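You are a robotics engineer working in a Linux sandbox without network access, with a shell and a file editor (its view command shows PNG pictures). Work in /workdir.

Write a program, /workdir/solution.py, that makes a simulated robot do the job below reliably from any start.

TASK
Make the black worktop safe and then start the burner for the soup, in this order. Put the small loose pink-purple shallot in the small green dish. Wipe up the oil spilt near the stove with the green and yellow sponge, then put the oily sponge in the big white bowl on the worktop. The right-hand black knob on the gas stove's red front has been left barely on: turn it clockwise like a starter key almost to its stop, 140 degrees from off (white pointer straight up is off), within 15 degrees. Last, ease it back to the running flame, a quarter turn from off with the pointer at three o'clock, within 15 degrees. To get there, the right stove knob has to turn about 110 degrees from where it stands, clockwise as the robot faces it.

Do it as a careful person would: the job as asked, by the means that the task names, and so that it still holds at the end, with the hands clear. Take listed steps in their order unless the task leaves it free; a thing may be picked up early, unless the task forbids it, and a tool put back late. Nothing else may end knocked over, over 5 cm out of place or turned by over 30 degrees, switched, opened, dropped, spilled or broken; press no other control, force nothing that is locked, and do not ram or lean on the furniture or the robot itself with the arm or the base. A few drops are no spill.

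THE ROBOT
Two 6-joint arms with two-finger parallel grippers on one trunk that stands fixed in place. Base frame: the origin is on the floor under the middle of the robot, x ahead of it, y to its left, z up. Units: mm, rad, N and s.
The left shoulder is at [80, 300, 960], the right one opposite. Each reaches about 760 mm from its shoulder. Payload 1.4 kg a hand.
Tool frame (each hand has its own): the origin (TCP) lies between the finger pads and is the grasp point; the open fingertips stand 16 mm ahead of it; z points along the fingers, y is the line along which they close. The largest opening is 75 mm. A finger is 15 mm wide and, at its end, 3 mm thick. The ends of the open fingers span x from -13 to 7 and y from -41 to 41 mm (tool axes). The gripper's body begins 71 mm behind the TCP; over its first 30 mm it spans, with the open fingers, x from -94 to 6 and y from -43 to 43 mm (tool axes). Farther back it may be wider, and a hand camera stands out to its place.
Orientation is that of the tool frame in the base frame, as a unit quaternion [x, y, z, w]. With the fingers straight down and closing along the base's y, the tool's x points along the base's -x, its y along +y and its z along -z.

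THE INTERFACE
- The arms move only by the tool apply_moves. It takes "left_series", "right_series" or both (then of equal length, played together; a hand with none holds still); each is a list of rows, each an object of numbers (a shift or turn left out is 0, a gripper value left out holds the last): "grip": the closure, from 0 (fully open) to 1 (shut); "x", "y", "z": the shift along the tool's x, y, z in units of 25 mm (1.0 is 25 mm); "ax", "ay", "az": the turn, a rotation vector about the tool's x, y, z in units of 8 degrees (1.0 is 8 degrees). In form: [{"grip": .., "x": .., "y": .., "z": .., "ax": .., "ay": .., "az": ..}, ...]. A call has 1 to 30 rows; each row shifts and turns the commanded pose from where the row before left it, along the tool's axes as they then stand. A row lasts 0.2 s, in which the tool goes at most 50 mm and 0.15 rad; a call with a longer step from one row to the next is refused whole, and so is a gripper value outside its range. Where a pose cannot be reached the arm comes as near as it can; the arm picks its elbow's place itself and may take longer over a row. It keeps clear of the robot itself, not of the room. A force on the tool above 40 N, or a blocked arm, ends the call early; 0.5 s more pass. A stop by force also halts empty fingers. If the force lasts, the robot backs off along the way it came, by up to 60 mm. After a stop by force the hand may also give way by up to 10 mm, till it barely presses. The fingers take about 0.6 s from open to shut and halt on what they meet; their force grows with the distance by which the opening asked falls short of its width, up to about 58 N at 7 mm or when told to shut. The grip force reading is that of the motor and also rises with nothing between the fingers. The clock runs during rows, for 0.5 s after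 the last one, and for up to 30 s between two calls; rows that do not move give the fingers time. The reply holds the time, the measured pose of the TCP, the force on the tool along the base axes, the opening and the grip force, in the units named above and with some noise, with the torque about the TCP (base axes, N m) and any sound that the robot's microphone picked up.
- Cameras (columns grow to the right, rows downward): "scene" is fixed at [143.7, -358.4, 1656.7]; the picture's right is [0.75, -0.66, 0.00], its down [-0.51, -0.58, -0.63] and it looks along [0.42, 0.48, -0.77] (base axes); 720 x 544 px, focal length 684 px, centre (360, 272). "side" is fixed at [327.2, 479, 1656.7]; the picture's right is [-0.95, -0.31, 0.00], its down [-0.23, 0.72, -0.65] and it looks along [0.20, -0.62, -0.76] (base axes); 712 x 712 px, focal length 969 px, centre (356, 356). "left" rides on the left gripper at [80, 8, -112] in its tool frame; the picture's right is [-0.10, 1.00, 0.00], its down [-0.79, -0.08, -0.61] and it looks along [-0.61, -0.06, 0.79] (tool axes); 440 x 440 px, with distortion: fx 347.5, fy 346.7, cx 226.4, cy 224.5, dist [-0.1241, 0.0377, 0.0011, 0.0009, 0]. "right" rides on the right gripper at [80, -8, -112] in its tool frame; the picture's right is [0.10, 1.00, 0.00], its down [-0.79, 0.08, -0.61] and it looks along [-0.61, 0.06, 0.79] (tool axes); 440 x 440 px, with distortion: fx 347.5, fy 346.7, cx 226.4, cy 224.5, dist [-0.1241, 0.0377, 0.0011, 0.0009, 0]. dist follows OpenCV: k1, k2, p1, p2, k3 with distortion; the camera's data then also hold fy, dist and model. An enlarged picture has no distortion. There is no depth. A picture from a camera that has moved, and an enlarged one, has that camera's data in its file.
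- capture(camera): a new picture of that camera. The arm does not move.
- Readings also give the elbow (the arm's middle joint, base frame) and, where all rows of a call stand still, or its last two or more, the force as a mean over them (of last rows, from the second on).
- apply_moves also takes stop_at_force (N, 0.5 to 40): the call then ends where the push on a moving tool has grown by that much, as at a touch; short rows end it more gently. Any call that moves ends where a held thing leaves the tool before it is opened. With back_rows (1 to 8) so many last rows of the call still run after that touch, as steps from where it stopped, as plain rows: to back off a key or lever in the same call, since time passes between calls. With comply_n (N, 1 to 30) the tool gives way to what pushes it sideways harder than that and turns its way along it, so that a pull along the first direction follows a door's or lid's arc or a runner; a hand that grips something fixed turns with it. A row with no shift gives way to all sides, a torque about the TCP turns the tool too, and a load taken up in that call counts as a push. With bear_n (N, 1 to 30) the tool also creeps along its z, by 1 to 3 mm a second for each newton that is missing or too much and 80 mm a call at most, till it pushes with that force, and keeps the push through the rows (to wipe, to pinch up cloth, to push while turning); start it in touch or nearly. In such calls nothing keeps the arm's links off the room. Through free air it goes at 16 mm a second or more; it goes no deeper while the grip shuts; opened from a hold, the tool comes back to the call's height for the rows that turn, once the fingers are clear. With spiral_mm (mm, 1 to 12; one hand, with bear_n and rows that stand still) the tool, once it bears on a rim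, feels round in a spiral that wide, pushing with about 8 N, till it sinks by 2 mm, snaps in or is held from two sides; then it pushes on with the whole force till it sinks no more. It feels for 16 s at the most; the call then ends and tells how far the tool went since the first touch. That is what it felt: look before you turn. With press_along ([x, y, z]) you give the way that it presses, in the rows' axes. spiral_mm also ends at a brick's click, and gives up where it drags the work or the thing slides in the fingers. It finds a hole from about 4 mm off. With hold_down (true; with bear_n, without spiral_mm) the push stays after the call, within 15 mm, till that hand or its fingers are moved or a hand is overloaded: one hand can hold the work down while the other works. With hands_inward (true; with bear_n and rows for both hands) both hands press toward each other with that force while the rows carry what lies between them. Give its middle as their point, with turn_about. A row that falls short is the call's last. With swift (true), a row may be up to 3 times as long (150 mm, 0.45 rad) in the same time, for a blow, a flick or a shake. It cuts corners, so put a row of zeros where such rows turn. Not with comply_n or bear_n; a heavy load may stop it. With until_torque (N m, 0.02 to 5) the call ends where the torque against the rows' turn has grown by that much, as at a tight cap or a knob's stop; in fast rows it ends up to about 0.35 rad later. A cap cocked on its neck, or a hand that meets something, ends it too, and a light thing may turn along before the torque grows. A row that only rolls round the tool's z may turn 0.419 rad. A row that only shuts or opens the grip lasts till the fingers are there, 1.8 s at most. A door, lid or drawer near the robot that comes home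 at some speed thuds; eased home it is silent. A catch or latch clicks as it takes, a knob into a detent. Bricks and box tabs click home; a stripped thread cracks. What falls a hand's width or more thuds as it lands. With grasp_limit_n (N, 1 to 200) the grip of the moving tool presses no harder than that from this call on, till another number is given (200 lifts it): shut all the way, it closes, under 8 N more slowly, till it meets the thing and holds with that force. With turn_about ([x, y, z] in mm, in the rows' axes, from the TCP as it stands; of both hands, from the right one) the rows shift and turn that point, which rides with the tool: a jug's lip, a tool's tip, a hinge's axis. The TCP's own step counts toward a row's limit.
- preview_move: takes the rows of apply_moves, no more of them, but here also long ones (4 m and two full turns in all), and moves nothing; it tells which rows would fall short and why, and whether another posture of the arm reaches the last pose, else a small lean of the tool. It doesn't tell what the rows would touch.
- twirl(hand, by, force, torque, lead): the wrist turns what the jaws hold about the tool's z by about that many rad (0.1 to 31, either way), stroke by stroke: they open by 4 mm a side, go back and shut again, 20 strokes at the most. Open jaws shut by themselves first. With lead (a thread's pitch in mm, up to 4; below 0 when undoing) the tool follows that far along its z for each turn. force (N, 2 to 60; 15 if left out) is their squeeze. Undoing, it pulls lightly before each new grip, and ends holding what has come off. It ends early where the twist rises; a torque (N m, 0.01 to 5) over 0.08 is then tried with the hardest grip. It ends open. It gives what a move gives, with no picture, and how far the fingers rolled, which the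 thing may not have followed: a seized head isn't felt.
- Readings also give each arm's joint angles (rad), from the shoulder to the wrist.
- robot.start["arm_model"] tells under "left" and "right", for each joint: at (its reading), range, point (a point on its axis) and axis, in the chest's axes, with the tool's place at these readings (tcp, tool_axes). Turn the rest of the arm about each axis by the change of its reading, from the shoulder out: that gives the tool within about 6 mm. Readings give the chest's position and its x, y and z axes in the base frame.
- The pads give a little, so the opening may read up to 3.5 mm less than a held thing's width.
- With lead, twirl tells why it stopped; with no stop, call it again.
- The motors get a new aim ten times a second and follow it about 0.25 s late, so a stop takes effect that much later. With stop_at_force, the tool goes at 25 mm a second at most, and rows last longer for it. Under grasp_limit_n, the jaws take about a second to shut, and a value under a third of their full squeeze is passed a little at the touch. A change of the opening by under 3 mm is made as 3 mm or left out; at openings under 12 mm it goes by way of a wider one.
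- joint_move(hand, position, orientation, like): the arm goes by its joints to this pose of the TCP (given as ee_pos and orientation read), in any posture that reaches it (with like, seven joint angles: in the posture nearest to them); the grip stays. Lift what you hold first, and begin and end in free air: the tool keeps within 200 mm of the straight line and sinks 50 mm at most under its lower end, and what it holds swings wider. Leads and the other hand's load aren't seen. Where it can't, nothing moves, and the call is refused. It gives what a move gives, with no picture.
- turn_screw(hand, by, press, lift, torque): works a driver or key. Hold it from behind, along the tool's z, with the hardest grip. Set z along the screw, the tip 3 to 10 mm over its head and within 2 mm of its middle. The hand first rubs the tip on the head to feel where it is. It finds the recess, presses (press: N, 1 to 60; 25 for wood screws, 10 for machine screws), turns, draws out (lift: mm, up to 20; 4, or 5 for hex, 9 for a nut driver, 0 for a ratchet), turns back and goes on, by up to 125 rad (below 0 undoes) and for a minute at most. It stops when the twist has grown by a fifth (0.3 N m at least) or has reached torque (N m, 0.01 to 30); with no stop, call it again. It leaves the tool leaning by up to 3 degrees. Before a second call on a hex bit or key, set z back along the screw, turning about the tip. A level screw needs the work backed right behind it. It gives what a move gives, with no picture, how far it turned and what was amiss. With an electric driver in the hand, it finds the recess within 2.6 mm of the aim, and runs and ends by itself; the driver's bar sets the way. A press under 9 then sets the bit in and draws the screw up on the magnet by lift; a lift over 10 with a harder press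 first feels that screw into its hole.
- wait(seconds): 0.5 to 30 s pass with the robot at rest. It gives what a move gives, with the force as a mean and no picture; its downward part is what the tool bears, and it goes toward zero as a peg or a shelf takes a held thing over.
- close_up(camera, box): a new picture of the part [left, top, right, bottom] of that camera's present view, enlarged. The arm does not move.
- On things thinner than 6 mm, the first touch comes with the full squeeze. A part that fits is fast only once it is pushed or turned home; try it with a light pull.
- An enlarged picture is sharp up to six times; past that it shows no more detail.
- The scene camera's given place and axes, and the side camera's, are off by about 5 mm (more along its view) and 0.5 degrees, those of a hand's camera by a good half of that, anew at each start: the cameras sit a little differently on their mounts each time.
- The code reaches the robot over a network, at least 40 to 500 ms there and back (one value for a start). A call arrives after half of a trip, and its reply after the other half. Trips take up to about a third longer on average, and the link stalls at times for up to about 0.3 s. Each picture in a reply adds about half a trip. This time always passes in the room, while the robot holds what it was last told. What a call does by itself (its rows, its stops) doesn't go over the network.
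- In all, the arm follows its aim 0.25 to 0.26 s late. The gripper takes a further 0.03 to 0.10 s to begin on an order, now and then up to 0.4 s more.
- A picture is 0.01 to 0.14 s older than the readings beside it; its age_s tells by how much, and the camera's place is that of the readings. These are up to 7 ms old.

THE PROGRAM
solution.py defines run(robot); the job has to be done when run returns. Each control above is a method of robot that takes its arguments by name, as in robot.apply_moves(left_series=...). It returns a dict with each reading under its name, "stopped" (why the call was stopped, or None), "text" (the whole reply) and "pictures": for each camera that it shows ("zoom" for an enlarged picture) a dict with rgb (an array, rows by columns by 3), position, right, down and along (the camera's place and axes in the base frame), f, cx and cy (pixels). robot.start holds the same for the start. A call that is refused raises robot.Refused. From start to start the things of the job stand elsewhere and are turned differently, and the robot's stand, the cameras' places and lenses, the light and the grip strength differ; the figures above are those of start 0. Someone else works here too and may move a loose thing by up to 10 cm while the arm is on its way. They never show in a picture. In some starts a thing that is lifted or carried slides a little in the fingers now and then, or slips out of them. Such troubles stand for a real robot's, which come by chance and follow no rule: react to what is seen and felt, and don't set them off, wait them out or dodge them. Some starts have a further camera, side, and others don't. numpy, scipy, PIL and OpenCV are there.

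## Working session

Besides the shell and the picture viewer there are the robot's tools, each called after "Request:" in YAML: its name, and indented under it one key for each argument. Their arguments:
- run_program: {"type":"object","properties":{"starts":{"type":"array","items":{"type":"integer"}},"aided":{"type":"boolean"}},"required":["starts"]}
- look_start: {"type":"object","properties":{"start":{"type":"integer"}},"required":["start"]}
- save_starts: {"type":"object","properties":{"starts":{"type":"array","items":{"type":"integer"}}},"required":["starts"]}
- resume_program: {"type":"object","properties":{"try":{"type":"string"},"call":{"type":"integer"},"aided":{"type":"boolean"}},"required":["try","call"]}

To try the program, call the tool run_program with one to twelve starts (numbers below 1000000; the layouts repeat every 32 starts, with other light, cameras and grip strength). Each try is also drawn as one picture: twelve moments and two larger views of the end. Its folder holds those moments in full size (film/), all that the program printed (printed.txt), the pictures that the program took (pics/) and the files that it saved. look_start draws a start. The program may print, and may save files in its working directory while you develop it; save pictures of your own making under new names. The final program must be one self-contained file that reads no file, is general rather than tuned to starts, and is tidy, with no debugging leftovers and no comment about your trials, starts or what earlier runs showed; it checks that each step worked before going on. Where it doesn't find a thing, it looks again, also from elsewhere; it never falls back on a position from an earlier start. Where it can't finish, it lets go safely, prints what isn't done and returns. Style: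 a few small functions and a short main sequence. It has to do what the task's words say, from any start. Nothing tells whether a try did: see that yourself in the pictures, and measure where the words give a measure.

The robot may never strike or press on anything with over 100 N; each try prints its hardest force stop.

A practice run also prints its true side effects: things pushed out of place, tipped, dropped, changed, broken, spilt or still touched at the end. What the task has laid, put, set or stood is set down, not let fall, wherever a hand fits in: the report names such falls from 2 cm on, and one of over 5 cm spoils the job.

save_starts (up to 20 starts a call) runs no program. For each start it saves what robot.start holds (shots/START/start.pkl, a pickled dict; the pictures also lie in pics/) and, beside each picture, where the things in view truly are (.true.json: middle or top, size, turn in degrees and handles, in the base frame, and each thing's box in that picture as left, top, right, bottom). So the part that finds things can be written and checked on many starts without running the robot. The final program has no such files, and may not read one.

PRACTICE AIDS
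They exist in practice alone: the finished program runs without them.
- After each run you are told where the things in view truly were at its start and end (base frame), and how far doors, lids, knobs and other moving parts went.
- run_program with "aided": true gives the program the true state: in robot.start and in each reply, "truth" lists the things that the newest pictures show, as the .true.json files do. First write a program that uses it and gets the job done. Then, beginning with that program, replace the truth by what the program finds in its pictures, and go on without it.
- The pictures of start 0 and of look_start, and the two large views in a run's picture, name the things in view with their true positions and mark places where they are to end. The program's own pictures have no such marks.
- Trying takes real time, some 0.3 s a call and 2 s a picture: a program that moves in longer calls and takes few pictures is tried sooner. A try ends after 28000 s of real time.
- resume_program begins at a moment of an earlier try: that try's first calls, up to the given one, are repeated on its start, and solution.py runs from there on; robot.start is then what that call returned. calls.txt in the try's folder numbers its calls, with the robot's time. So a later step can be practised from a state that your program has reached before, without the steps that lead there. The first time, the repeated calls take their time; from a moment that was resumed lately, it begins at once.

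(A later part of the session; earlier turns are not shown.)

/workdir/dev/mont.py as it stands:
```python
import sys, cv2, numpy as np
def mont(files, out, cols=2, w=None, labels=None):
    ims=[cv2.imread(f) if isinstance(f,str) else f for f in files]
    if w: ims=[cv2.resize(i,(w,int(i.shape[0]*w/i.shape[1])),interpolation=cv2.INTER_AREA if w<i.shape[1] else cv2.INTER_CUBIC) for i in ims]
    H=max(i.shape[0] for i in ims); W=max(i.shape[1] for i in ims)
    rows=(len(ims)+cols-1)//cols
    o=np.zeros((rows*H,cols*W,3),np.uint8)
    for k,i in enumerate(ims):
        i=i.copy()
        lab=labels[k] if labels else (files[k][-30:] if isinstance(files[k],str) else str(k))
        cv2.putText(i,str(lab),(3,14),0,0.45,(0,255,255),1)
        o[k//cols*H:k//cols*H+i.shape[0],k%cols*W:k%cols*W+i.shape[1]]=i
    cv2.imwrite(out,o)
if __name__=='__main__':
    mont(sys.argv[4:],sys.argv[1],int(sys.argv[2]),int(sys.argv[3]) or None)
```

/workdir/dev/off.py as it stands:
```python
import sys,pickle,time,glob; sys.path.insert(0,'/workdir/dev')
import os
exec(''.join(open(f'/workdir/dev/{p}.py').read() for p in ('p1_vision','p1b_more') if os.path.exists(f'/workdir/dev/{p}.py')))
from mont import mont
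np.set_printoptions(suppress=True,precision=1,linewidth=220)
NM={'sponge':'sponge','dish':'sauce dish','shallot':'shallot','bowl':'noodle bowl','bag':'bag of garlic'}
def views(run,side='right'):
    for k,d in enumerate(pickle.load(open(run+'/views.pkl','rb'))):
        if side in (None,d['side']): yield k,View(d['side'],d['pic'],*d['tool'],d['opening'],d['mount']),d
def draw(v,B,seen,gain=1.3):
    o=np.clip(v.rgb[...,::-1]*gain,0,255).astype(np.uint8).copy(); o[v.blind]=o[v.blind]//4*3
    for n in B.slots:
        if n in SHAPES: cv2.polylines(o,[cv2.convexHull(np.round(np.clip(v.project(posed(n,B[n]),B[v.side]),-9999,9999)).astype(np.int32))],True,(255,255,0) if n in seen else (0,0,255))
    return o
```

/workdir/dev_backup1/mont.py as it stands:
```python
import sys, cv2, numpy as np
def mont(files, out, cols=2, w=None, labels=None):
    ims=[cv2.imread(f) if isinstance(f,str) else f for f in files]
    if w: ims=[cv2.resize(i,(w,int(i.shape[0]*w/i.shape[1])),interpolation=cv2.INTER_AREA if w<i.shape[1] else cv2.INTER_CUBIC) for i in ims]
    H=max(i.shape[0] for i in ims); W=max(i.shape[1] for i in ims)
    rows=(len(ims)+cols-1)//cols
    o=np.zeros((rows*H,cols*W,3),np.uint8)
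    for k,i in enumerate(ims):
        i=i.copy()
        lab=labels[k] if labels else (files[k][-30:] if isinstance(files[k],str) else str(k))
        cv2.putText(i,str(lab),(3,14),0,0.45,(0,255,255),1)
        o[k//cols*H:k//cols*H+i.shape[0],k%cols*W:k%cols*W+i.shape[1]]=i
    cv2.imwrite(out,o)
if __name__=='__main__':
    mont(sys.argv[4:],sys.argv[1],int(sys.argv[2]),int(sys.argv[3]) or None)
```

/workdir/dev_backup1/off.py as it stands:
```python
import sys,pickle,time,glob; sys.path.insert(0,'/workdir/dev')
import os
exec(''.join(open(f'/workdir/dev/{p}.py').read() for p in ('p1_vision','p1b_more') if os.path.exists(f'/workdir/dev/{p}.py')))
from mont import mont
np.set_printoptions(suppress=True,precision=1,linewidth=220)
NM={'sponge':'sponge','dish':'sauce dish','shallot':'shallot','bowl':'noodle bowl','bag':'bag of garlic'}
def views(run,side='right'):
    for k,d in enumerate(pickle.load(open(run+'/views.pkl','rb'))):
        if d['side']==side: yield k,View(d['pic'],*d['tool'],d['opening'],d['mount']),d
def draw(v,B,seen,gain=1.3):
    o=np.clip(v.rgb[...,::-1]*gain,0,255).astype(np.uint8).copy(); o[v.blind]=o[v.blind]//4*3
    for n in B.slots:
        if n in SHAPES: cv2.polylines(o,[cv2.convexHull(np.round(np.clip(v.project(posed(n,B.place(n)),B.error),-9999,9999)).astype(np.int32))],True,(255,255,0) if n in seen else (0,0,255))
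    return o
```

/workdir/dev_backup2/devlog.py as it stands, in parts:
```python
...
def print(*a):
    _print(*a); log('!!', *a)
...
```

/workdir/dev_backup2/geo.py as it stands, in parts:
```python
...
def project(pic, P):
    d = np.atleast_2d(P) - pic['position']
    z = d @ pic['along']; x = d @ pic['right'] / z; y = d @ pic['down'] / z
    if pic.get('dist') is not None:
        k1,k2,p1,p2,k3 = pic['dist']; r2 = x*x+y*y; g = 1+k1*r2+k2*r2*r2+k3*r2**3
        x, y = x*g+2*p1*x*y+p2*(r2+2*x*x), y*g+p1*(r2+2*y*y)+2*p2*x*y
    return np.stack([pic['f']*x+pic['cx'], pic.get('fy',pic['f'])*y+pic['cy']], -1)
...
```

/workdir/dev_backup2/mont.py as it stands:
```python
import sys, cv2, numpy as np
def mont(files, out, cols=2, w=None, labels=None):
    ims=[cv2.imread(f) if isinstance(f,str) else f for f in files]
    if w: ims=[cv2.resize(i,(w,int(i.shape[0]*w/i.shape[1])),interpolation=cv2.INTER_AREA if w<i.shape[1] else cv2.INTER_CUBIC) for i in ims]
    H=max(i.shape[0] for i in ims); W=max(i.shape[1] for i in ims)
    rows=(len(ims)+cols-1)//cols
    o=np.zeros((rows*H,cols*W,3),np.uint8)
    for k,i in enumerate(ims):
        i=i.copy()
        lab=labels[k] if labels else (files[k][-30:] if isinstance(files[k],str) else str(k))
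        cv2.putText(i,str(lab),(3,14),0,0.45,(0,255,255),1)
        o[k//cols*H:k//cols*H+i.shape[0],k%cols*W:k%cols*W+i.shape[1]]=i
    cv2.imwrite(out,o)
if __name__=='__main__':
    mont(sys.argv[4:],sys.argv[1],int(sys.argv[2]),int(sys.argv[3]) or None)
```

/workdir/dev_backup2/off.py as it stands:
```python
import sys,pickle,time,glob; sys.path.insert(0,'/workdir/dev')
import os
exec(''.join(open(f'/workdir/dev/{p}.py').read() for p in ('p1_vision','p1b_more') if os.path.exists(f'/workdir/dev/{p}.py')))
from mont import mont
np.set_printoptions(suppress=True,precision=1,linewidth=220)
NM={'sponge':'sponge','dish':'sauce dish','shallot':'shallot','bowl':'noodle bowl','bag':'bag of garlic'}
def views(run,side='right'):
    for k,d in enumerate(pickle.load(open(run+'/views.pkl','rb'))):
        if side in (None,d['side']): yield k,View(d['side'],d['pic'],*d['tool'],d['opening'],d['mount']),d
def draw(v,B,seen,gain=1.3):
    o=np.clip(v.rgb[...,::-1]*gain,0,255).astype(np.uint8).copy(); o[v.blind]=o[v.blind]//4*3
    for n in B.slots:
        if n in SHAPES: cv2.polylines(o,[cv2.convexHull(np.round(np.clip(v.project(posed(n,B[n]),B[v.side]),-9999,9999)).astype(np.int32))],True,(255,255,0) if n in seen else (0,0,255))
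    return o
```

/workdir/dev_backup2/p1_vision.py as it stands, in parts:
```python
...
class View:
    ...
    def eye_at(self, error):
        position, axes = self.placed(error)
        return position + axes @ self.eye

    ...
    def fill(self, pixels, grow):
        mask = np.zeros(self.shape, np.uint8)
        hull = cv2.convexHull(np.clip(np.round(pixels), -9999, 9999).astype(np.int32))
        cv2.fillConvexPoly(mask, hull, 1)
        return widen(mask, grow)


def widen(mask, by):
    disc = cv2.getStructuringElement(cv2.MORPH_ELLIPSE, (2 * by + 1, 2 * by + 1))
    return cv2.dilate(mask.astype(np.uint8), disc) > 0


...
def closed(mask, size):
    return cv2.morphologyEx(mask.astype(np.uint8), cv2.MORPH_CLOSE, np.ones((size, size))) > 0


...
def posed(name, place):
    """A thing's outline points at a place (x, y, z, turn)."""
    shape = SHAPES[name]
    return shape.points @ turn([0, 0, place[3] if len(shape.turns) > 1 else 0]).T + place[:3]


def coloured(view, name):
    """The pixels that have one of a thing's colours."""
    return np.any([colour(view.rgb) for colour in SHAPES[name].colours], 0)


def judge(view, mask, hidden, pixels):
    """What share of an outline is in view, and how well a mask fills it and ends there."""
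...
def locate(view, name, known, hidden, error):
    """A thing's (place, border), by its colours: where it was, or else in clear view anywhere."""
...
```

Request:
run_program:
  starts: [33,40,41,44,45,46,51,55]
  aided: true

```text
start 33: the program ran to its end; ended at 206 s after 126 calls; force stops 0; side effects: sponge was let fall 2 cm into its place; picture: runs/012_start33/film.png
truly, at the start (base frame, mm): shallot middle [578.0, -143.0, 833.0], turned -47.0 degrees; sauce dish middle [680.0, -200.0, 831.0], turned -90.0 degrees; sponge middle [537.0, -221.0, 836.0]; noodle bowl middle [735.0, -22.0, 862.0], turned 7.0 degrees; right stove knob middle [603.0, 190.0, 892.0], turned to 30.0 degrees (shut 0.0, open 150.0); pot holder cloth middle [545.0, 265.0, 821.0], its own corners [[501.0, 367.0, 821.0], [492.0, 167.0, 821.0], [591.0, 163.0, 822.0], [600.0, 362.0, 821.0]], 100% lying open; bag of garlic middle [553.0, -380.0, 860.0], turned -90.0 degrees; lotus seed jar middle [610.0, -462.0, 885.0], turned -71.0 degrees; hand cream tube middle [560.0, -530.0, 935.0], turned -80.0 degrees; stove rag middle [546.0, 537.0, 821.0], its own corners [[479.0, 627.0, 821.0], [514.0, 431.0, 821.0], [612.0, 447.0, 822.0], [577.0, 644.0, 821.0]], 100% lying open; rice sack middle [290.0, -410.0, 597.0], turned -90.0 degrees; fermented tofu jar middle [637.0, -536.0, 870.0], turned -90.0 degrees; candied fruit tin middle [730.0, -380.0, 895.0], turned -80.0 degrees; bag of bags middle [449.0, -441.0, 601.0], turned -90.0 degrees; lime soda can middle [550.0, -630.0, 885.0], turned -75.0 degrees; bag of rice crackers middle [731.0, -380.0, 1020.0], turned -80.0 degrees
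truly, at the end (base frame, mm): shallot middle [691.0, -193.0, 838.0], turned -51.0 degrees; sauce dish middle [680.0, -200.0, 831.0], turned -90.0 degrees; sponge middle [736.0, -24.0, 862.0]; noodle bowl middle [735.0, -22.0, 862.0], turned 7.0 degrees; right stove knob middle [603.0, 190.0, 892.0], turned to 93.9 degrees (shut 0.0, open 150.0); pot holder cloth middle [545.0, 265.0, 821.0], its own corners [[501.0, 367.0, 821.0], [492.0, 167.0, 821.0], [591.0, 163.0, 822.0], [600.0, 362.0, 821.0]], 100% lying open; bag of garlic middle [553.0, -380.0, 860.0], turned -90.0 degrees; lotus seed jar middle [610.0, -462.0, 885.0], turned -71.0 degrees; hand cream tube middle [560.0, -530.0, 935.0], turned -80.0 degrees; bag of rice crackers middle [731.0, -380.0, 1020.0], turned -80.0 degrees; stove rag middle [546.0, 537.0, 821.0], its own corners [[479.0, 627.0, 821.0], [514.0, 431.0, 821.0], [612.0, 447.0, 822.0], [577.0, 644.0, 821.0]], 100% lying open; candied fruit tin middle [730.0, -380.0, 895.0], turned -80.0 degrees; spatula middle [765.0, -190.0, 968.0], turned -90.0 degrees; spatula middle [775.0, -190.0, 975.0], turned -90.0 degrees; fermented tofu jar middle [637.0, -536.0, 870.0], turned -90.0 degrees; spatula middle [785.0, -190.0, 982.0], turned -90.0 degrees
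truly, parts that move: right stove knob turns from 0 (shut) to 150 (open) degrees: 30 at the start, 30 to 137.5 on the way, 93.9 at the end

start 40: the program ran to its end; ended at 396 s after 205 calls; force stops 0; side effects: none; picture: runs/012_start40/film.png
truly, at the start (base frame, mm): shallot middle [537.0, -157.0, 833.0], turned 136.0 degrees; sauce dish middle [680.0, -200.0, 831.0], turned -90.0 degrees; sponge middle [531.0, -258.0, 836.0]; noodle bowl middle [715.0, -34.0, 862.0], turned -1.0 degrees; right stove knob middle [603.0, 190.0, 892.0], turned to 30.0 degrees (shut 0.0, open 150.0); pot holder cloth middle [545.0, 265.0, 821.0], its own corners [[501.0, 367.0, 821.0], [492.0, 167.0, 821.0], [591.0, 163.0, 822.0], [600.0, 362.0, 821.0]], 100% lying open; bag of garlic middle [553.0, -380.0, 860.0], turned -90.0 degrees; lotus seed jar middle [610.0, -462.0, 885.0], turned -71.0 degrees; hand cream tube middle [560.0, -530.0, 935.0], turned -80.0 degrees; stove rag middle [546.0, 537.0, 821.0], its own corners [[479.0, 627.0, 821.0], [514.0, 431.0, 821.0], [612.0, 447.0, 822.0], [577.0, 644.0, 821.0]], 100% lying open; rice sack middle [290.0, -410.0, 597.0], turned -90.0 degrees; fermented tofu jar middle [637.0, -536.0, 870.0], turned -90.0 degrees; candied fruit tin middle [730.0, -380.0, 895.0], turned -80.0 degrees; bag of bags middle [449.0, -441.0, 601.0], turned -90.0 degrees; lime soda can middle [550.0, -630.0, 885.0], turned -75.0 degrees; bag of rice crackers middle [731.0, -380.0, 1020.0], turned -80.0 degrees
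truly, at the end (base frame, mm): shallot middle [672.0, -203.0, 838.0], turned 80.0 degrees; sauce dish middle [680.0, -200.0, 831.0], turned -90.0 degrees; sponge middle [530.0, -264.0, 836.0]; noodle bowl middle [715.0, -34.0, 862.0], turned -1.0 degrees; right stove knob middle [603.0, 190.0, 892.0], turned to 30.0 degrees (shut 0.0, open 150.0); pot holder cloth middle [545.0, 265.0, 821.0], its own corners [[501.0, 367.0, 821.0], [492.0, 167.0, 821.0], [591.0, 163.0, 822.0], [600.0, 362.0, 821.0]], 100% lying open; bag of garlic middle [553.0, -380.0, 860.0], turned -90.0 degrees; lotus seed jar middle [610.0, -462.0, 885.0], turned -71.0 degrees; hand cream tube middle [560.0, -530.0, 935.0], turned -80.0 degrees; bag of rice crackers middle [731.0, -380.0, 1020.0], turned -80.0 degrees; stove rag middle [546.0, 537.0, 821.0], its own corners [[479.0, 627.0, 821.0], [514.0, 431.0, 821.0], [612.0, 447.0, 822.0], [577.0, 644.0, 821.0]], 100% lying open; candied fruit tin middle [730.0, -380.0, 895.0], turned -80.0 degrees; spatula middle [765.0, -190.0, 968.0], turned -90.0 degrees; spatula middle [775.0, -190.0, 975.0], turned -90.0 degrees; fermented tofu jar middle [637.0, -536.0, 870.0], turned -90.0 degrees; spatula middle [785.0, -190.0, 982.0], turned -90.0 degrees
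truly, parts that move: right stove knob turns from 0 (shut) to 150 (open) degrees: 30 at the start, 30 to 30 on the way, 30 at the end
Trying again, as some oil is left.
Trying again, as some oil is left.
Trying again, as some oil is left.
Trying again, as some oil is left.
Trying again, as some oil is left.
Stopped, as some oil is left.  Not done: wipe up oil, put sponge in bowl, start burner.

start 41: the program ran to its end; ended at 213 s after 135 calls; force stops 0; side effects: none; picture: runs/012_start41/film.png
truly, at the start (base frame, mm): shallot middle [588.0, -142.0, 833.0], turned 124.0 degrees; sauce dish middle [680.0, -250.0, 831.0], turned -90.0 degrees; sponge middle [545.0, -257.0, 836.0]; noodle bowl middle [716.0, -75.0, 862.0], turned -90.0 degrees; right stove knob middle [603.0, 140.0, 892.0], turned to 30.0 degrees (shut 0.0, open 150.0); pot holder cloth middle [545.0, 215.0, 821.0], its own corners [[501.0, 317.0, 821.0], [492.0, 117.0, 821.0], [591.0, 113.0, 822.0], [600.0, 312.0, 821.0]], 100% lying open; bag of garlic middle [553.0, -430.0, 860.0], turned -90.0 degrees; stove rag middle [546.0, 487.0, 821.0], its own corners [[479.0, 577.0, 821.0], [514.0, 381.0, 821.0], [612.0, 397.0, 822.0], [577.0, 594.0, 821.0]], 100% lying open; lotus seed jar middle [610.0, -512.0, 885.0], turned -71.0 degrees; hand cream tube middle [560.0, -580.0, 935.0], turned -80.0 degrees; rice sack middle [290.0, -460.0, 597.0], turned -90.0 degrees; tan hand towel middle [236.0, 593.0, 800.0], its own corners [[109.0, 619.0, 714.0], [306.0, 487.0, 713.0], [393.0, 623.0, 824.0], [194.0, 750.0, 823.0]], 64% lying open; candied fruit tin middle [730.0, -430.0, 895.0], turned -80.0 degrees; fermented tofu jar middle [637.0, -586.0, 870.0], turned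 -90.0 degrees; bag of bags middle [449.0, -491.0, 601.0], turned -90.0 degrees; left stove knob middle [603.0, 610.0, 892.0], turned to 0.0 degrees (shut 0.0, open 150.0)
truly, at the end (base frame, mm): shallot middle [674.0, -254.0, 838.0], turned 117.0 degrees; sauce dish middle [680.0, -250.0, 831.0], turned -90.0 degrees; sponge middle [714.0, -82.0, 861.0]; noodle bowl middle [711.0, -75.0, 862.0], turned -83.0 degrees; right stove knob middle [603.0, 140.0, 892.0], turned to 90.9 degrees (shut 0.0, open 150.0); pot holder cloth middle [545.0, 215.0, 821.0], its own corners [[501.0, 317.0, 821.0], [492.0, 117.0, 821.0], [591.0, 113.0, 822.0], [600.0, 312.0, 821.0]], 100% lying open; bag of garlic middle [553.0, -430.0, 860.0], turned -90.0 degrees; stove rag middle [546.0, 487.0, 821.0], its own corners [[479.0, 577.0, 821.0], [514.0, 381.0, 821.0], [612.0, 397.0, 822.0], [577.0, 594.0, 821.0]], 100% lying open; lotus seed jar middle [610.0, -512.0, 885.0], turned -71.0 degrees; spatula middle [765.0, -240.0, 968.0], turned -90.0 degrees; hand cream tube middle [560.0, -580.0, 935.0], turned -80.0 degrees; spatula middle [775.0, -240.0, 975.0], turned -90.0 degrees; bag of rice crackers middle [731.0, -430.0, 1020.0], turned -80.0 degrees; spatula middle [785.0, -240.0, 982.0], turned -90.0 degrees; candied fruit tin middle [730.0, -430.0, 895.0], turned -80.0 degrees; small pot middle [795.0, 150.0, 1025.0], turned -80.0 degrees
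truly, parts that move: right stove knob turns from 0 (shut) to 150 (open) degrees: 30 at the start, 30 to 139.3 on the way, 90.9 at the end; left stove knob turns from 0 (shut) to 150 (open) degrees: 0 at the start, 0 to 0 on the way, 0 at the end

start 44: the program ran to its end; ended at 226 s after 140 calls; force stops 0; side effects: sponge was let fall 3 cm into its place; picture: runs/012_start44/film.png
truly, at the start (base frame, mm): shallot middle [534.0, -98.0, 833.0], turned -49.0 degrees; sauce dish middle [680.0, -200.0, 831.0], turned -90.0 degrees; sponge middle [536.0, -234.0, 836.0]; noodle bowl middle [757.0, -19.0, 862.0], turned 84.0 degrees; right stove knob middle [603.0, 190.0, 892.0], turned to 30.0 degrees (shut 0.0, open 150.0); pot holder cloth middle [545.0, 265.0, 821.0], its own corners [[501.0, 367.0, 821.0], [492.0, 167.0, 821.0], [591.0, 163.0, 822.0], [600.0, 362.0, 821.0]], 100% lying open; bag of garlic middle [553.0, -380.0, 860.0], turned -90.0 degrees; lotus seed jar middle [610.0, -462.0, 885.0], turned -71.0 degrees; hand cream tube middle [560.0, -530.0, 935.0], turned -80.0 degrees; stove rag middle [546.0, 537.0, 821.0], its own corners [[479.0, 627.0, 821.0], [514.0, 431.0, 821.0], [612.0, 447.0, 822.0], [577.0, 644.0, 821.0]], 100% lying open; rice sack middle [290.0, -410.0, 597.0], turned -90.0 degrees; fermented tofu jar middle [637.0, -536.0, 870.0], turned -90.0 degrees; candied fruit tin middle [730.0, -380.0, 895.0], turned -80.0 degrees; bag of bags middle [449.0, -441.0, 601.0], turned -90.0 degrees; lime soda can middle [550.0, -630.0, 885.0], turned -75.0 degrees; bag of rice crackers middle [731.0, -380.0, 1020.0], turned -80.0 degrees
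truly, at the end (base frame, mm): shallot middle [692.0, -197.0, 838.0], turned -62.0 degrees; sauce dish middle [680.0, -200.0, 831.0], turned -90.0 degrees; sponge middle [748.0, -27.0, 861.0]; noodle bowl middle [752.0, -26.0, 862.0], turned 71.0 degrees; right stove knob middle [603.0, 190.0, 892.0], turned to 94.7 degrees (shut 0.0, open 150.0); pot holder cloth middle [545.0, 265.0, 821.0], its own corners [[501.0, 367.0, 821.0], [492.0, 167.0, 821.0], [591.0, 163.0, 822.0], [600.0, 362.0, 821.0]], 100% lying open; bag of garlic middle [553.0, -380.0, 860.0], turned -90.0 degrees; lotus seed jar middle [610.0, -462.0, 885.0], turned -71.0 degrees; hand cream tube middle [560.0, -530.0, 935.0], turned -80.0 degrees; stove rag middle [546.0, 537.0, 821.0], its own corners [[479.0, 627.0, 821.0], [514.0, 431.0, 821.0], [612.0, 447.0, 822.0], [577.0, 644.0, 821.0]], 100% lying open; bag of rice crackers middle [731.0, -380.0, 1020.0], turned -80.0 degrees; candied fruit tin middle [730.0, -380.0, 895.0], turned -80.0 degrees; spatula middle [765.0, -190.0, 968.0], turned -90.0 degrees; spatula middle [775.0, -190.0, 975.0], turned -90.0 degrees; fermented tofu jar middle [637.0, -536.0, 870.0], turned -90.0 degrees; spatula middle [785.0, -190.0, 982.0], turned -90.0 degrees
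truly, parts that move: right stove knob turns from 0 (shut) to 150 (open) degrees: 30 at the start, 30 to 138 on the way, 94.7 at the end

start 45: the program ran to its end; ended at 247 s after 142 calls; force stops 0; side effects: none; picture: runs/012_start45/film.png
truly, at the start (base frame, mm): shallot middle [562.0, -197.0, 833.0], turned -79.0 degrees; sauce dish middle [652.0, -270.0, 831.0], turned -12.0 degrees; sponge middle [536.0, -307.0, 836.0]; noodle bowl middle [720.0, -100.0, 862.0], turned -90.0 degrees; right stove knob middle [603.0, 140.0, 892.0], turned to 30.0 degrees (shut 0.0, open 150.0); pot holder cloth middle [545.0, 215.0, 821.0], its own corners [[501.0, 317.0, 821.0], [492.0, 117.0, 821.0], [591.0, 113.0, 822.0], [600.0, 312.0, 821.0]], 100% lying open; bag of garlic middle [553.0, -430.0, 860.0], turned -90.0 degrees; stove rag middle [546.0, 487.0, 821.0], its own corners [[479.0, 577.0, 821.0], [514.0, 381.0, 821.0], [612.0, 397.0, 822.0], [577.0, 594.0, 821.0]], 100% lying open; lotus seed jar middle [610.0, -512.0, 885.0], turned -71.0 degrees; hand cream tube middle [560.0, -580.0, 935.0], turned -80.0 degrees; rice sack middle [290.0, -460.0, 597.0], turned -90.0 degrees; tan hand towel middle [236.0, 593.0, 800.0], its own corners [[109.0, 619.0, 714.0], [306.0, 487.0, 713.0], [393.0, 623.0, 824.0], [194.0, 750.0, 823.0]], 64% lying open; candied fruit tin middle [730.0, -430.0, 895.0], turned -80.0 degrees; fermented tofu jar middle [637.0, -586.0, 870.0], turned -90.0 degrees; left stove knob middle [603.0, 610.0, 892.0], turned to 0.0 degrees (shut 0.0, open 150.0); bag of bags middle [449.0, -491.0, 601.0], turned -90.0 degrees
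truly, at the end (base frame, mm): shallot middle [662.0, -269.0, 838.0], turned -87.0 degrees; sauce dish middle [652.0, -270.0, 831.0], turned -12.0 degrees; sponge middle [724.0, -101.0, 860.0]; noodle bowl middle [719.0, -100.0, 862.0], turned -89.0 degrees; right stove knob middle [603.0, 140.0, 892.0], turned to 91.8 degrees (shut 0.0, open 150.0); pot holder cloth middle [545.0, 215.0, 821.0], its own corners [[501.0, 317.0, 821.0], [492.0, 117.0, 821.0], [591.0, 113.0, 822.0], [600.0, 312.0, 821.0]], 100% lying open; bag of garlic middle [553.0, -430.0, 860.0], turned -90.0 degrees; stove rag middle [546.0, 487.0, 821.0], its own corners [[479.0, 577.0, 821.0], [514.0, 381.0, 821.0], [612.0, 397.0, 822.0], [577.0, 594.0, 821.0]], 100% lying open; lotus seed jar middle [610.0, -512.0, 885.0], turned -71.0 degrees; spatula middle [765.0, -240.0, 968.0], turned -90.0 degrees; hand cream tube middle [560.0, -580.0, 935.0], turned -80.0 degrees; spatula middle [775.0, -240.0, 975.0], turned -90.0 degrees; bag of rice crackers middle [731.0, -430.0, 1020.0], turned -80.0 degrees; spatula middle [785.0, -240.0, 982.0], turned -90.0 degrees; candied fruit tin middle [730.0, -430.0, 895.0], turned -80.0 degrees; small pot middle [795.0, 150.0, 1025.0], turned -80.0 degrees
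truly, parts that move: right stove knob turns from 0 (shut) to 150 (open) degrees: 30 at the start, 30 to 140.4 on the way, 91.8 at the end; left stove knob turns from 0 (shut) to 150 (open) degrees: 0 at the start, 0 to 0 on the way, 0 at the end

start 46: the program ran to its end; ended at 218 s after 131 calls; force stops 0; side effects: none; picture: runs/012_start46/film.png
truly, at the start (base frame, mm): shallot middle [568.0, -147.0, 833.0], turned -138.0 degrees; sauce dish middle [680.0, -250.0, 831.0], turned -90.0 degrees; sponge middle [557.0, -239.0, 836.0]; noodle bowl middle [720.0, -100.0, 862.0], turned -90.0 degrees; right stove knob middle [603.0, 140.0, 892.0], turned to 30.0 degrees (shut 0.0, open 150.0); pot holder cloth middle [545.0, 215.0, 821.0], its own corners [[501.0, 317.0, 821.0], [492.0, 117.0, 821.0], [591.0, 113.0, 822.0], [600.0, 312.0, 821.0]], 100% lying open; bag of garlic middle [553.0, -430.0, 860.0], turned -90.0 degrees; stove rag middle [546.0, 487.0, 821.0], its own corners [[479.0, 577.0, 821.0], [514.0, 381.0, 821.0], [612.0, 397.0, 822.0], [577.0, 594.0, 821.0]], 100% lying open; lotus seed jar middle [610.0, -512.0, 885.0], turned -71.0 degrees; hand cream tube middle [560.0, -580.0, 935.0], turned -80.0 degrees; rice sack middle [290.0, -460.0, 597.0], turned -90.0 degrees; tan hand towel middle [236.0, 593.0, 800.0], its own corners [[109.0, 619.0, 714.0], [306.0, 487.0, 713.0], [393.0, 623.0, 824.0], [194.0, 750.0, 823.0]], 64% lying open; candied fruit tin middle [730.0, -430.0, 895.0], turned -80.0 degrees; fermented tofu jar middle [637.0, -586.0, 870.0], turned -90.0 degrees; bag of bags middle [449.0, -491.0, 601.0], turned -90.0 degrees; bag of rice crackers middle [731.0, -430.0, 1020.0], turned -80.0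 degrees
truly, at the end (base frame, mm): shallot middle [675.0, -261.0, 838.0], turned -179.0 degrees; sauce dish middle [680.0, -250.0, 831.0], turned -90.0 degrees; sponge middle [721.0, -101.0, 859.0]; noodle bowl middle [718.0, -102.0, 862.0], turned -94.0 degrees; right stove knob middle [603.0, 140.0, 892.0], turned to 91.2 degrees (shut 0.0, open 150.0); pot holder cloth middle [545.0, 215.0, 821.0], its own corners [[501.0, 317.0, 821.0], [492.0, 117.0, 821.0], [591.0, 113.0, 822.0], [600.0, 312.0, 821.0]], 100% lying open; bag of garlic middle [553.0, -430.0, 860.0], turned -90.0 degrees; stove rag middle [546.0, 487.0, 821.0], its own corners [[479.0, 577.0, 821.0], [514.0, 381.0, 821.0], [612.0, 397.0, 822.0], [577.0, 594.0, 821.0]], 100% lying open; lotus seed jar middle [610.0, -512.0, 885.0], turned -71.0 degrees; spatula middle [765.0, -240.0, 968.0], turned -90.0 degrees; hand cream tube middle [560.0, -580.0, 935.0], turned -80.0 degrees; spatula middle [775.0, -240.0, 975.0], turned -90.0 degrees; bag of rice crackers middle [731.0, -430.0, 1020.0], turned -80.0 degrees; spatula middle [785.0, -240.0, 982.0], turned -90.0 degrees; candied fruit tin middle [730.0, -430.0, 895.0], turned -80.0 degrees; small pot middle [795.0, 150.0, 1025.0], turned -80.0 degrees
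truly, parts that move: right stove knob turns from 0 (shut) to 150 (open) degrees: 30 at the start, 29.9 to 138.7 on the way, 91.2 at the end

start 51: the program ran to its end; ended at 496 s after 291 calls; force stops 0; side effects: bench sponge was laid on the spill, not wiped over it; picture: runs/012_start51/film.png
truly, at the start (base frame, mm): shallot middle [522.0, -131.0, 833.0], turned -173.0 degrees; sauce dish middle [680.0, -250.0, 831.0], turned -90.0 degrees; sponge middle [552.0, -233.0, 836.0]; noodle bowl middle [759.0, -75.0, 862.0], turned 4.0 degrees; right stove knob middle [603.0, 140.0, 892.0], turned to 30.0 degrees (shut 0.0, open 150.0); pot holder cloth middle [545.0, 215.0, 821.0], its own corners [[501.0, 317.0, 821.0], [492.0, 117.0, 821.0], [591.0, 113.0, 822.0], [600.0, 312.0, 821.0]], 100% lying open; bag of garlic middle [553.0, -430.0, 860.0], turned -90.0 degrees; stove rag middle [546.0, 487.0, 821.0], its own corners [[479.0, 577.0, 821.0], [514.0, 381.0, 821.0], [612.0, 397.0, 822.0], [577.0, 594.0, 821.0]], 100% lying open; lotus seed jar middle [610.0, -512.0, 885.0], turned -71.0 degrees; hand cream tube middle [560.0, -580.0, 935.0], turned -80.0 degrees; rice sack middle [290.0, -460.0, 597.0], turned -90.0 degrees; tan hand towel middle [236.0, 593.0, 800.0], its own corners [[109.0, 619.0, 714.0], [306.0, 487.0, 713.0], [393.0, 623.0, 824.0], [194.0, 750.0, 823.0]], 64% lying open; candied fruit tin middle [730.0, -430.0, 895.0], turned -80.0 degrees; fermented tofu jar middle [637.0, -586.0, 870.0], turned -90.0 degrees; bag of bags middle [449.0, -491.0, 601.0], turned -90.0 degrees; left stove knob middle [603.0, 610.0, 892.0], turned to 0.0 degrees (shut 0.0, open 150.0)
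truly, at the end (base frame, mm): shallot middle [678.0, -251.0, 839.0], turned 176.0 degrees; sauce dish middle [680.0, -250.0, 831.0], turned -90.0 degrees; sponge middle [552.0, -233.0, 836.0]; noodle bowl middle [759.0, -75.0, 862.0], turned 4.0 degrees; right stove knob middle [603.0, 140.0, 892.0], turned to 30.0 degrees (shut 0.0, open 150.0); pot holder cloth middle [545.0, 215.0, 821.0], its own corners [[501.0, 317.0, 821.0], [492.0, 117.0, 821.0], [591.0, 113.0, 822.0], [600.0, 312.0, 821.0]], 100% lying open; bag of garlic middle [553.0, -430.0, 860.0], turned -90.0 degrees; stove rag middle [546.0, 487.0, 821.0], its own corners [[479.0, 577.0, 821.0], [514.0, 381.0, 821.0], [612.0, 397.0, 822.0], [577.0, 594.0, 821.0]], 100% lying open; lotus seed jar middle [610.0, -512.0, 885.0], turned -71.0 degrees; hand cream tube middle [560.0, -580.0, 935.0], turned -80.0 degrees; spatula middle [765.0, -240.0, 968.0], turned -90.0 degrees; bag of rice crackers middle [731.0, -430.0, 1020.0], turned -80.0 degrees; spatula middle [775.0, -240.0, 975.0], turned -90.0 degrees; spatula middle [785.0, -240.0, 982.0], turned -90.0 degrees; candied fruit tin middle [730.0, -430.0, 895.0], turned -80.0 degrees; small pot middle [795.0, 150.0, 1025.0], turned -80.0 degrees
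truly, parts that move: right stove knob turns from 0 (shut) to 150 (open) degrees: 30 at the start, 30 to 30 on the way, 30 at the end; left stove knob turns from 0 (shut) to 150 (open) degrees: 0 at the start, 0 to 0 on the way, 0 at the end
Trying again, as the dish does not stay in its place.
Trying again, as the sponge does not stay in its place.
Trying again, as the sponge does not stay in its place.
Trying again, as the sponge does not stay in its place.
Trying again, as the sponge does not stay in its place.
Trying again, as the sponge does not stay in its place.
Stopped, as the sponge does not stay in its place.  Not done: wipe up oil, put sponge in bowl, start burner.

start 55: the program ran to its end; ended at 231 s after 137 calls; force stops 0; side effects: none; picture: runs/012_start55/film.png
truly, at the start (base frame, mm): shallot middle [525.0, -98.0, 833.0], turned -110.0 degrees; sauce dish middle [680.0, -200.0, 831.0], turned -90.0 degrees; sponge middle [539.0, -232.0, 836.0]; noodle bowl middle [720.0, -50.0, 862.0], turned -90.0 degrees; right stove knob middle [603.0, 190.0, 892.0], turned to 30.0 degrees (shut 0.0, open 150.0); pot holder cloth middle [545.0, 265.0, 821.0], its own corners [[501.0, 367.0, 821.0], [492.0, 167.0, 821.0], [591.0, 163.0, 822.0], [600.0, 362.0, 821.0]], 100% lying open; bag of garlic middle [553.0, -380.0, 860.0], turned -90.0 degrees; lotus seed jar middle [610.0, -462.0, 885.0], turned -71.0 degrees; hand cream tube middle [560.0, -530.0, 935.0], turned -80.0 degrees; stove rag middle [546.0, 537.0, 821.0], its own corners [[479.0, 627.0, 821.0], [514.0, 431.0, 821.0], [612.0, 447.0, 822.0], [577.0, 644.0, 821.0]], 100% lying open; rice sack middle [290.0, -410.0, 597.0], turned -90.0 degrees; fermented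 tofu jar middle [637.0, -536.0, 870.0], turned -90.0 degrees; candied fruit tin middle [730.0, -380.0, 895.0], turned -80.0 degrees; bag of bags middle [449.0, -441.0, 601.0], turned -90.0 degrees; lime soda can middle [550.0, -630.0, 885.0], turned -75.0 degrees; bag of rice crackers middle [731.0, -380.0, 1020.0], turned -80.0 degrees
truly, at the end (base frame, mm): shallot middle [690.0, -204.0, 838.0], turned -126.0 degrees; sauce dish middle [680.0, -200.0, 831.0], turned -90.0 degrees; sponge middle [717.0, -53.0, 859.0]; noodle bowl middle [719.0, -50.0, 862.0], turned -89.0 degrees; right stove knob middle [603.0, 190.0, 892.0], turned to 92.0 degrees (shut 0.0, open 150.0); pot holder cloth middle [545.0, 265.0, 821.0], its own corners [[501.0, 367.0, 821.0], [492.0, 167.0, 821.0], [591.0, 163.0, 822.0], [600.0, 362.0, 821.0]], 100% lying open; bag of garlic middle [553.0, -380.0, 860.0], turned -90.0 degrees; lotus seed jar middle [610.0, -462.0, 885.0], turned -71.0 degrees; hand cream tube middle [560.0, -530.0, 935.0], turned -80.0 degrees; bag of rice crackers middle [731.0, -380.0, 1020.0], turned -80.0 degrees; stove rag middle [546.0, 537.0, 821.0], its own corners [[479.0, 627.0, 821.0], [514.0, 431.0, 821.0], [612.0, 447.0, 822.0], [577.0, 644.0, 821.0]], 100% lying open; candied fruit tin middle [730.0, -380.0, 895.0], turned -80.0 degrees; spatula middle [765.0, -190.0, 968.0], turned -90.0 degrees; spatula middle [775.0, -190.0, 975.0], turned -90.0 degrees; spatula middle [785.0, -190.0, 982.0], turned -90.0 degrees; fermented tofu jar middle [637.0, -536.0, 870.0], turned -90.0 degrees
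truly, parts that move: right stove knob turns from 0 (shut) to 150 (open) degrees: 30 at the start, 30 to 138.3 on the way, 92 at the end
```

```bash
cd /workdir/runs; grep -v "^  #\|TRUTH" 012_start51/log.txt | cut -c1-170 | sed -n '12,24p'; echo ...; awk '/> take_sponge/{f=1} f' 012_start51/log.txt | grep -v "^  #" | cut -c1-110 | head -14; echo; grep "< oil_left\|< find_oil" 012_start40/log.txt; ls 012_start40/oil* | tr '\n' ' ' | sed 's/012_start40.//g'
```

```text
    view 4 r [  0.7   5.8   2.2   0.3  -2.1 -10.2] spo[ 556 -224  113]d[4 9] dis[ 683 -237]d[ 3 12] sha*[ 524 -119]d[ 2 11] bow[757 -59]d[-1 16]
    view 5 r [  0.7   5.8   2.2   0.3  -1.9 -10.6] spo[ 556 -224  113]d[4 9] dis[ 683 -237]d[ 3 12] sha*[ 524 -119]d[ 2 11] bow[757 -59]d[-1 16]
> take shallot 15
> close_in dish
    best [ 678.5 -238.4  857.1] head 6 tilt 40 reach 39 gap 16 True
    view 6 r [ 0.7  5.6  2.1  0.2 -1.5 -8.3] spo[ 556 -224  113]d[4 9] dis[ 683 -237]d[ 3 12] bow[757 -59]d[-1 16]
> find dish [ 683.5 -237.9  820. ]
> look_at [ 683.5 -237.9  834. ] 313.0 0
    view 7 r [ 0.9  5.7  2.4  1.2  1.1 -8.8] spo[ 555 -226  112]d[3 7] dis*[ 685 -242]d[5 7] bow*[757 -63]d[-2 12]
    best [ 680.5 -243.4  857.1] head 5 tilt 40 reach 39 gap 16 True
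    view 8 r [ 0.9  5.7  2.3  1.   1.  -7.8] spo[ 555 -226  112]d[3 7] dis[ 685 -242]d[5 7] bow[757 -63]d[-2 12]
> find dish [ 685.5 -242.9  820. ]
> look_at [ 685.5 -242.9  834. ] 313.0 0
...
> take_sponge
> find sponge
> look_at [ 555.9 -227.2  841. ] 344.5 0
    view 27 r [ 1.2  5.5  1.6 -0.5  0.  -6.7] spo*[ 555 -227  112]d[4 6] dis*[ 681 -242]d[2 7] bow*[756 -65]d[
    best [ 548. -209.  843.] head -67 tilt 50 reach 26 gap 55 True
> close_in sponge
    best [ 548. -209.  843.] head -67 tilt 50 reach 26 gap 55 True
    view 28 r [ 1.   4.9  1.4 -0.3  0.  -4. ] spo[ 555 -227  112]d[4 6] dis[ 681 -242]d[2 7] bow[756 -65]d[-2 
> find sponge [ 555.8 -227.4  820. ]
> look_at [ 555.8 -227.4  841. ] 344.5 0
    view 29 r [ 1.1  6.1  1.2  0.2 -0.1 -3.2] spo*[ 556 -227  -67]d[4 6] dis*[ 681 -242]d[2 7] bow[756 -65]d[-
    best [ 548.6 -208.7  843. ] head -68 tilt 50 reach 25 gap 54 True
    view 30 r [ 0.9  5.3  1.1  0.1 -0.1 -1.8] spo[ 556 -227  -67]d[4 6] dis[ 681 -242]d[2 7] bow[756 -65]d[-2 
> find sponge [ 556.1 -227.2  820. ]

< find_oil 1457 [560.4  -0.3 820. ]
< oil_left 258 [589.6  12.9 820. ]
< oil_left 166 [591.6  14.5 820. ]
< oil_left 165 [591.8  15.4 820. ]
< oil_left 141 [592.7  13.1 820. ]
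< oil_left 125 [592.9  13.1 820. ]
< oil_left 138 [593.2  12.8 820. ]
oil009.png oil010.png oil011.png oil017.png oil018.png oil019.png oil020.png oil021.png oil022.png oil023.png oil024.png oil025.png oil026.png oil027.png oil028.png 
```

```bash
cd /workdir/runs && rm -f ../dev/m1.png; python3 ../dev/mont.py ../dev/m1.png 4 320 012_start51/v006.jpg 012_start51/v008.jpg 012_start51/v028.jpg 012_start51/v029.jpg 012_start40/v011.jpg 012_start40/v017.jpg 012_start40/v028.jpg 012_start40/oil028.png; awk '/> wipe$/{f=1} f' 012_start40/log.txt | awk '/TRUTH/{printf " %s", $0; next} {printf "\n%s", substr($0,1,72)}' | sed 's/{.*}//; s/  */ /g' | sed -n '3,20p'
```

```text
 best [547.9 48.1 842.3] head 15 tilt 50 reach 68 gap 77 True
 #58 t=98.8 r n=17 p=[538.3, -72.1, 888.1] F=[-3.3, -2.0, 0.0] T=[-0.0 TRUTH sponge [552 -69 880]
 #59 t=100.0 r n=3 p=[539.8, -64.6, 882.3] F=[-3.3, -2.2, 0.4] T=[-0.0 TRUTH sponge [554 -62 874]
 #60 t=101.8 r n=6 p=[540.7, -63.6, 857.3] F=[0.5, 0.2, 1.4] T=[-0.09, TRUTH sponge [555 -61 849]
 #61 t=103.0 r n=3 p=[539.0, -64.7, 852.2] F=[0.9, 0.1, 1.6] T=[-0.05, TRUTH sponge [553 -62 844]
 #62 t=105.8 r n=11 p=[545.7, -61.0, 843.0] F=[-2.2, -1.5 TRUTH sponge [558 -58 838]
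 #63 t=108.1 r n=8 p=[515.8, 27.8, 845.1] F=[-3.7, -5.1, 3.6] T=[-0.04 TRUTH sponge [531 28 840]
 #64 t=108.9 r n=1 p=[512.5, 34.7, 845.2] F=[-3.2, -5.3, 3.4] T=[-0.02 TRUTH sponge [527 35 840]
 #65 t=111.3 r n=9 p=[536.0, -38.9, 844.5] F=[4.4, 6.0, 1.9] T=[0.03, TRUTH sponge [548 -30 839]
 #66 t=112.5 r n=3 p=[538.5, -68.8, 845.1] F=[4.0, 5.7, 2.0] T=[-0.03, TRUTH sponge [551 -60 840]
 #67 t=114.9 r n=9 p=[532.2, 11.3, 843.3] F=[-5.5, -8.0, 4.8] T=[-0.06 TRUTH sponge [547 11 839]
 #68 t=116.2 r n=3 p=[521.2, 38.3, 844.3] F=[-2.1, -5.7, 4.2] T=[-0.06 TRUTH sponge [536 38 840]
 #69 t=118.6 r n=9 p=[546.4, -31.5, 844.3] F=[5.0, 5.9, 2.1] T=[-0.02, TRUTH sponge [558 -22 839]
 #70 t=119.8 r n=3 p=[550.3, -66.5, 844.6] F=[3.8, 4.2, 2.8] T=[-0.02, TRUTH sponge [562 -58 839]
 #71 t=122.2 r n=9 p=[544.0, 12.0, 843.0] F=[-2.3, -5.3, 4.1] T=[-0.02 TRUTH sponge [559 12 839]
 #72 t=123.4 r n=3 p=[534.9, 41.2, 843.7] F=[-4.0, -6.9, 5.5] T=[-0.05 TRUTH sponge [550 41 839]
 #73 t=125.8 r n=9 p=[559.5, -25.7, 843.5] F=[2.8, 5.2, 2.4] T=[0.0, 0 TRUTH sponge [571 -16 839]
 #74 t=127.0 r n=3 p=[560.7, -62.0, 844.5] F=[4.3, 5.6, 2.0] T=[0.02, TRUTH sponge [573 -53 840]
```

View /workdir/dev/m1.png

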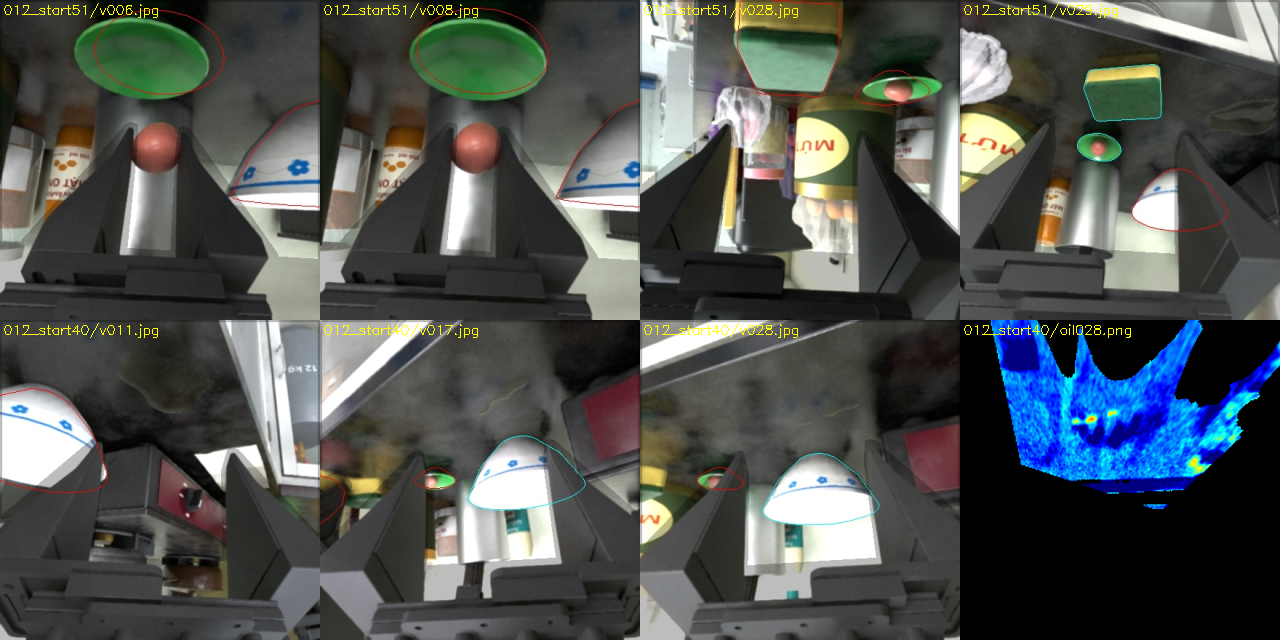

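```bash
cd /workdir && cat > dev/t16.py <<'E'
exec(open('/workdir/dev/off.py').read())
V={k:(v,d) for k,v,d in views('runs/012_start51')}
ims=[]
for k,name in ((6,'dish'),(8,'dish'),(28,'sponge')):
    v,d=V[k]; e=d['error']; known=d['places'][name]
    m=coloured(v,name); px=v.project(posed(name,known),e)
    cov=v.fill(v.project(posed('sponge',d['places']['sponge']),e),3)
    print(k,judge(v,closed(m,7),v.blind,px),(locate(v,name,known,v.blind,e) or [None])[0],cov.mean(), v.eye_at(e))
    o=np.clip(v.rgb[...,::-1],0,255).astype(np.uint8).copy(); o[m]=o[m]//2+np.uint8([100,0,120]); o[widen(coloured(v,'shallot'),3)]=(255,255,0); ims.append(o)
cv2.imwrite('dev/m1.png',np.hstack(ims))
E
rm -f dev/m1.png; python3 dev/t16.py
```

```text
6 (np.float64(1.0155564673012554), np.float64(0.1502998211475416)) [ 687.5 -248.3  820.     0. ] 0.0 [ 548.1 -253.7  931. ]
8 (np.float64(1.014376941054441), np.float64(0.11798032683873683)) None 0.0 [ 552.2 -258.   930.5]
28 (np.float64(1.0150323625179505), np.float64(0.30191230957221005)) None 0.09110020661157024 [479.1 -37.8 926.7]
```

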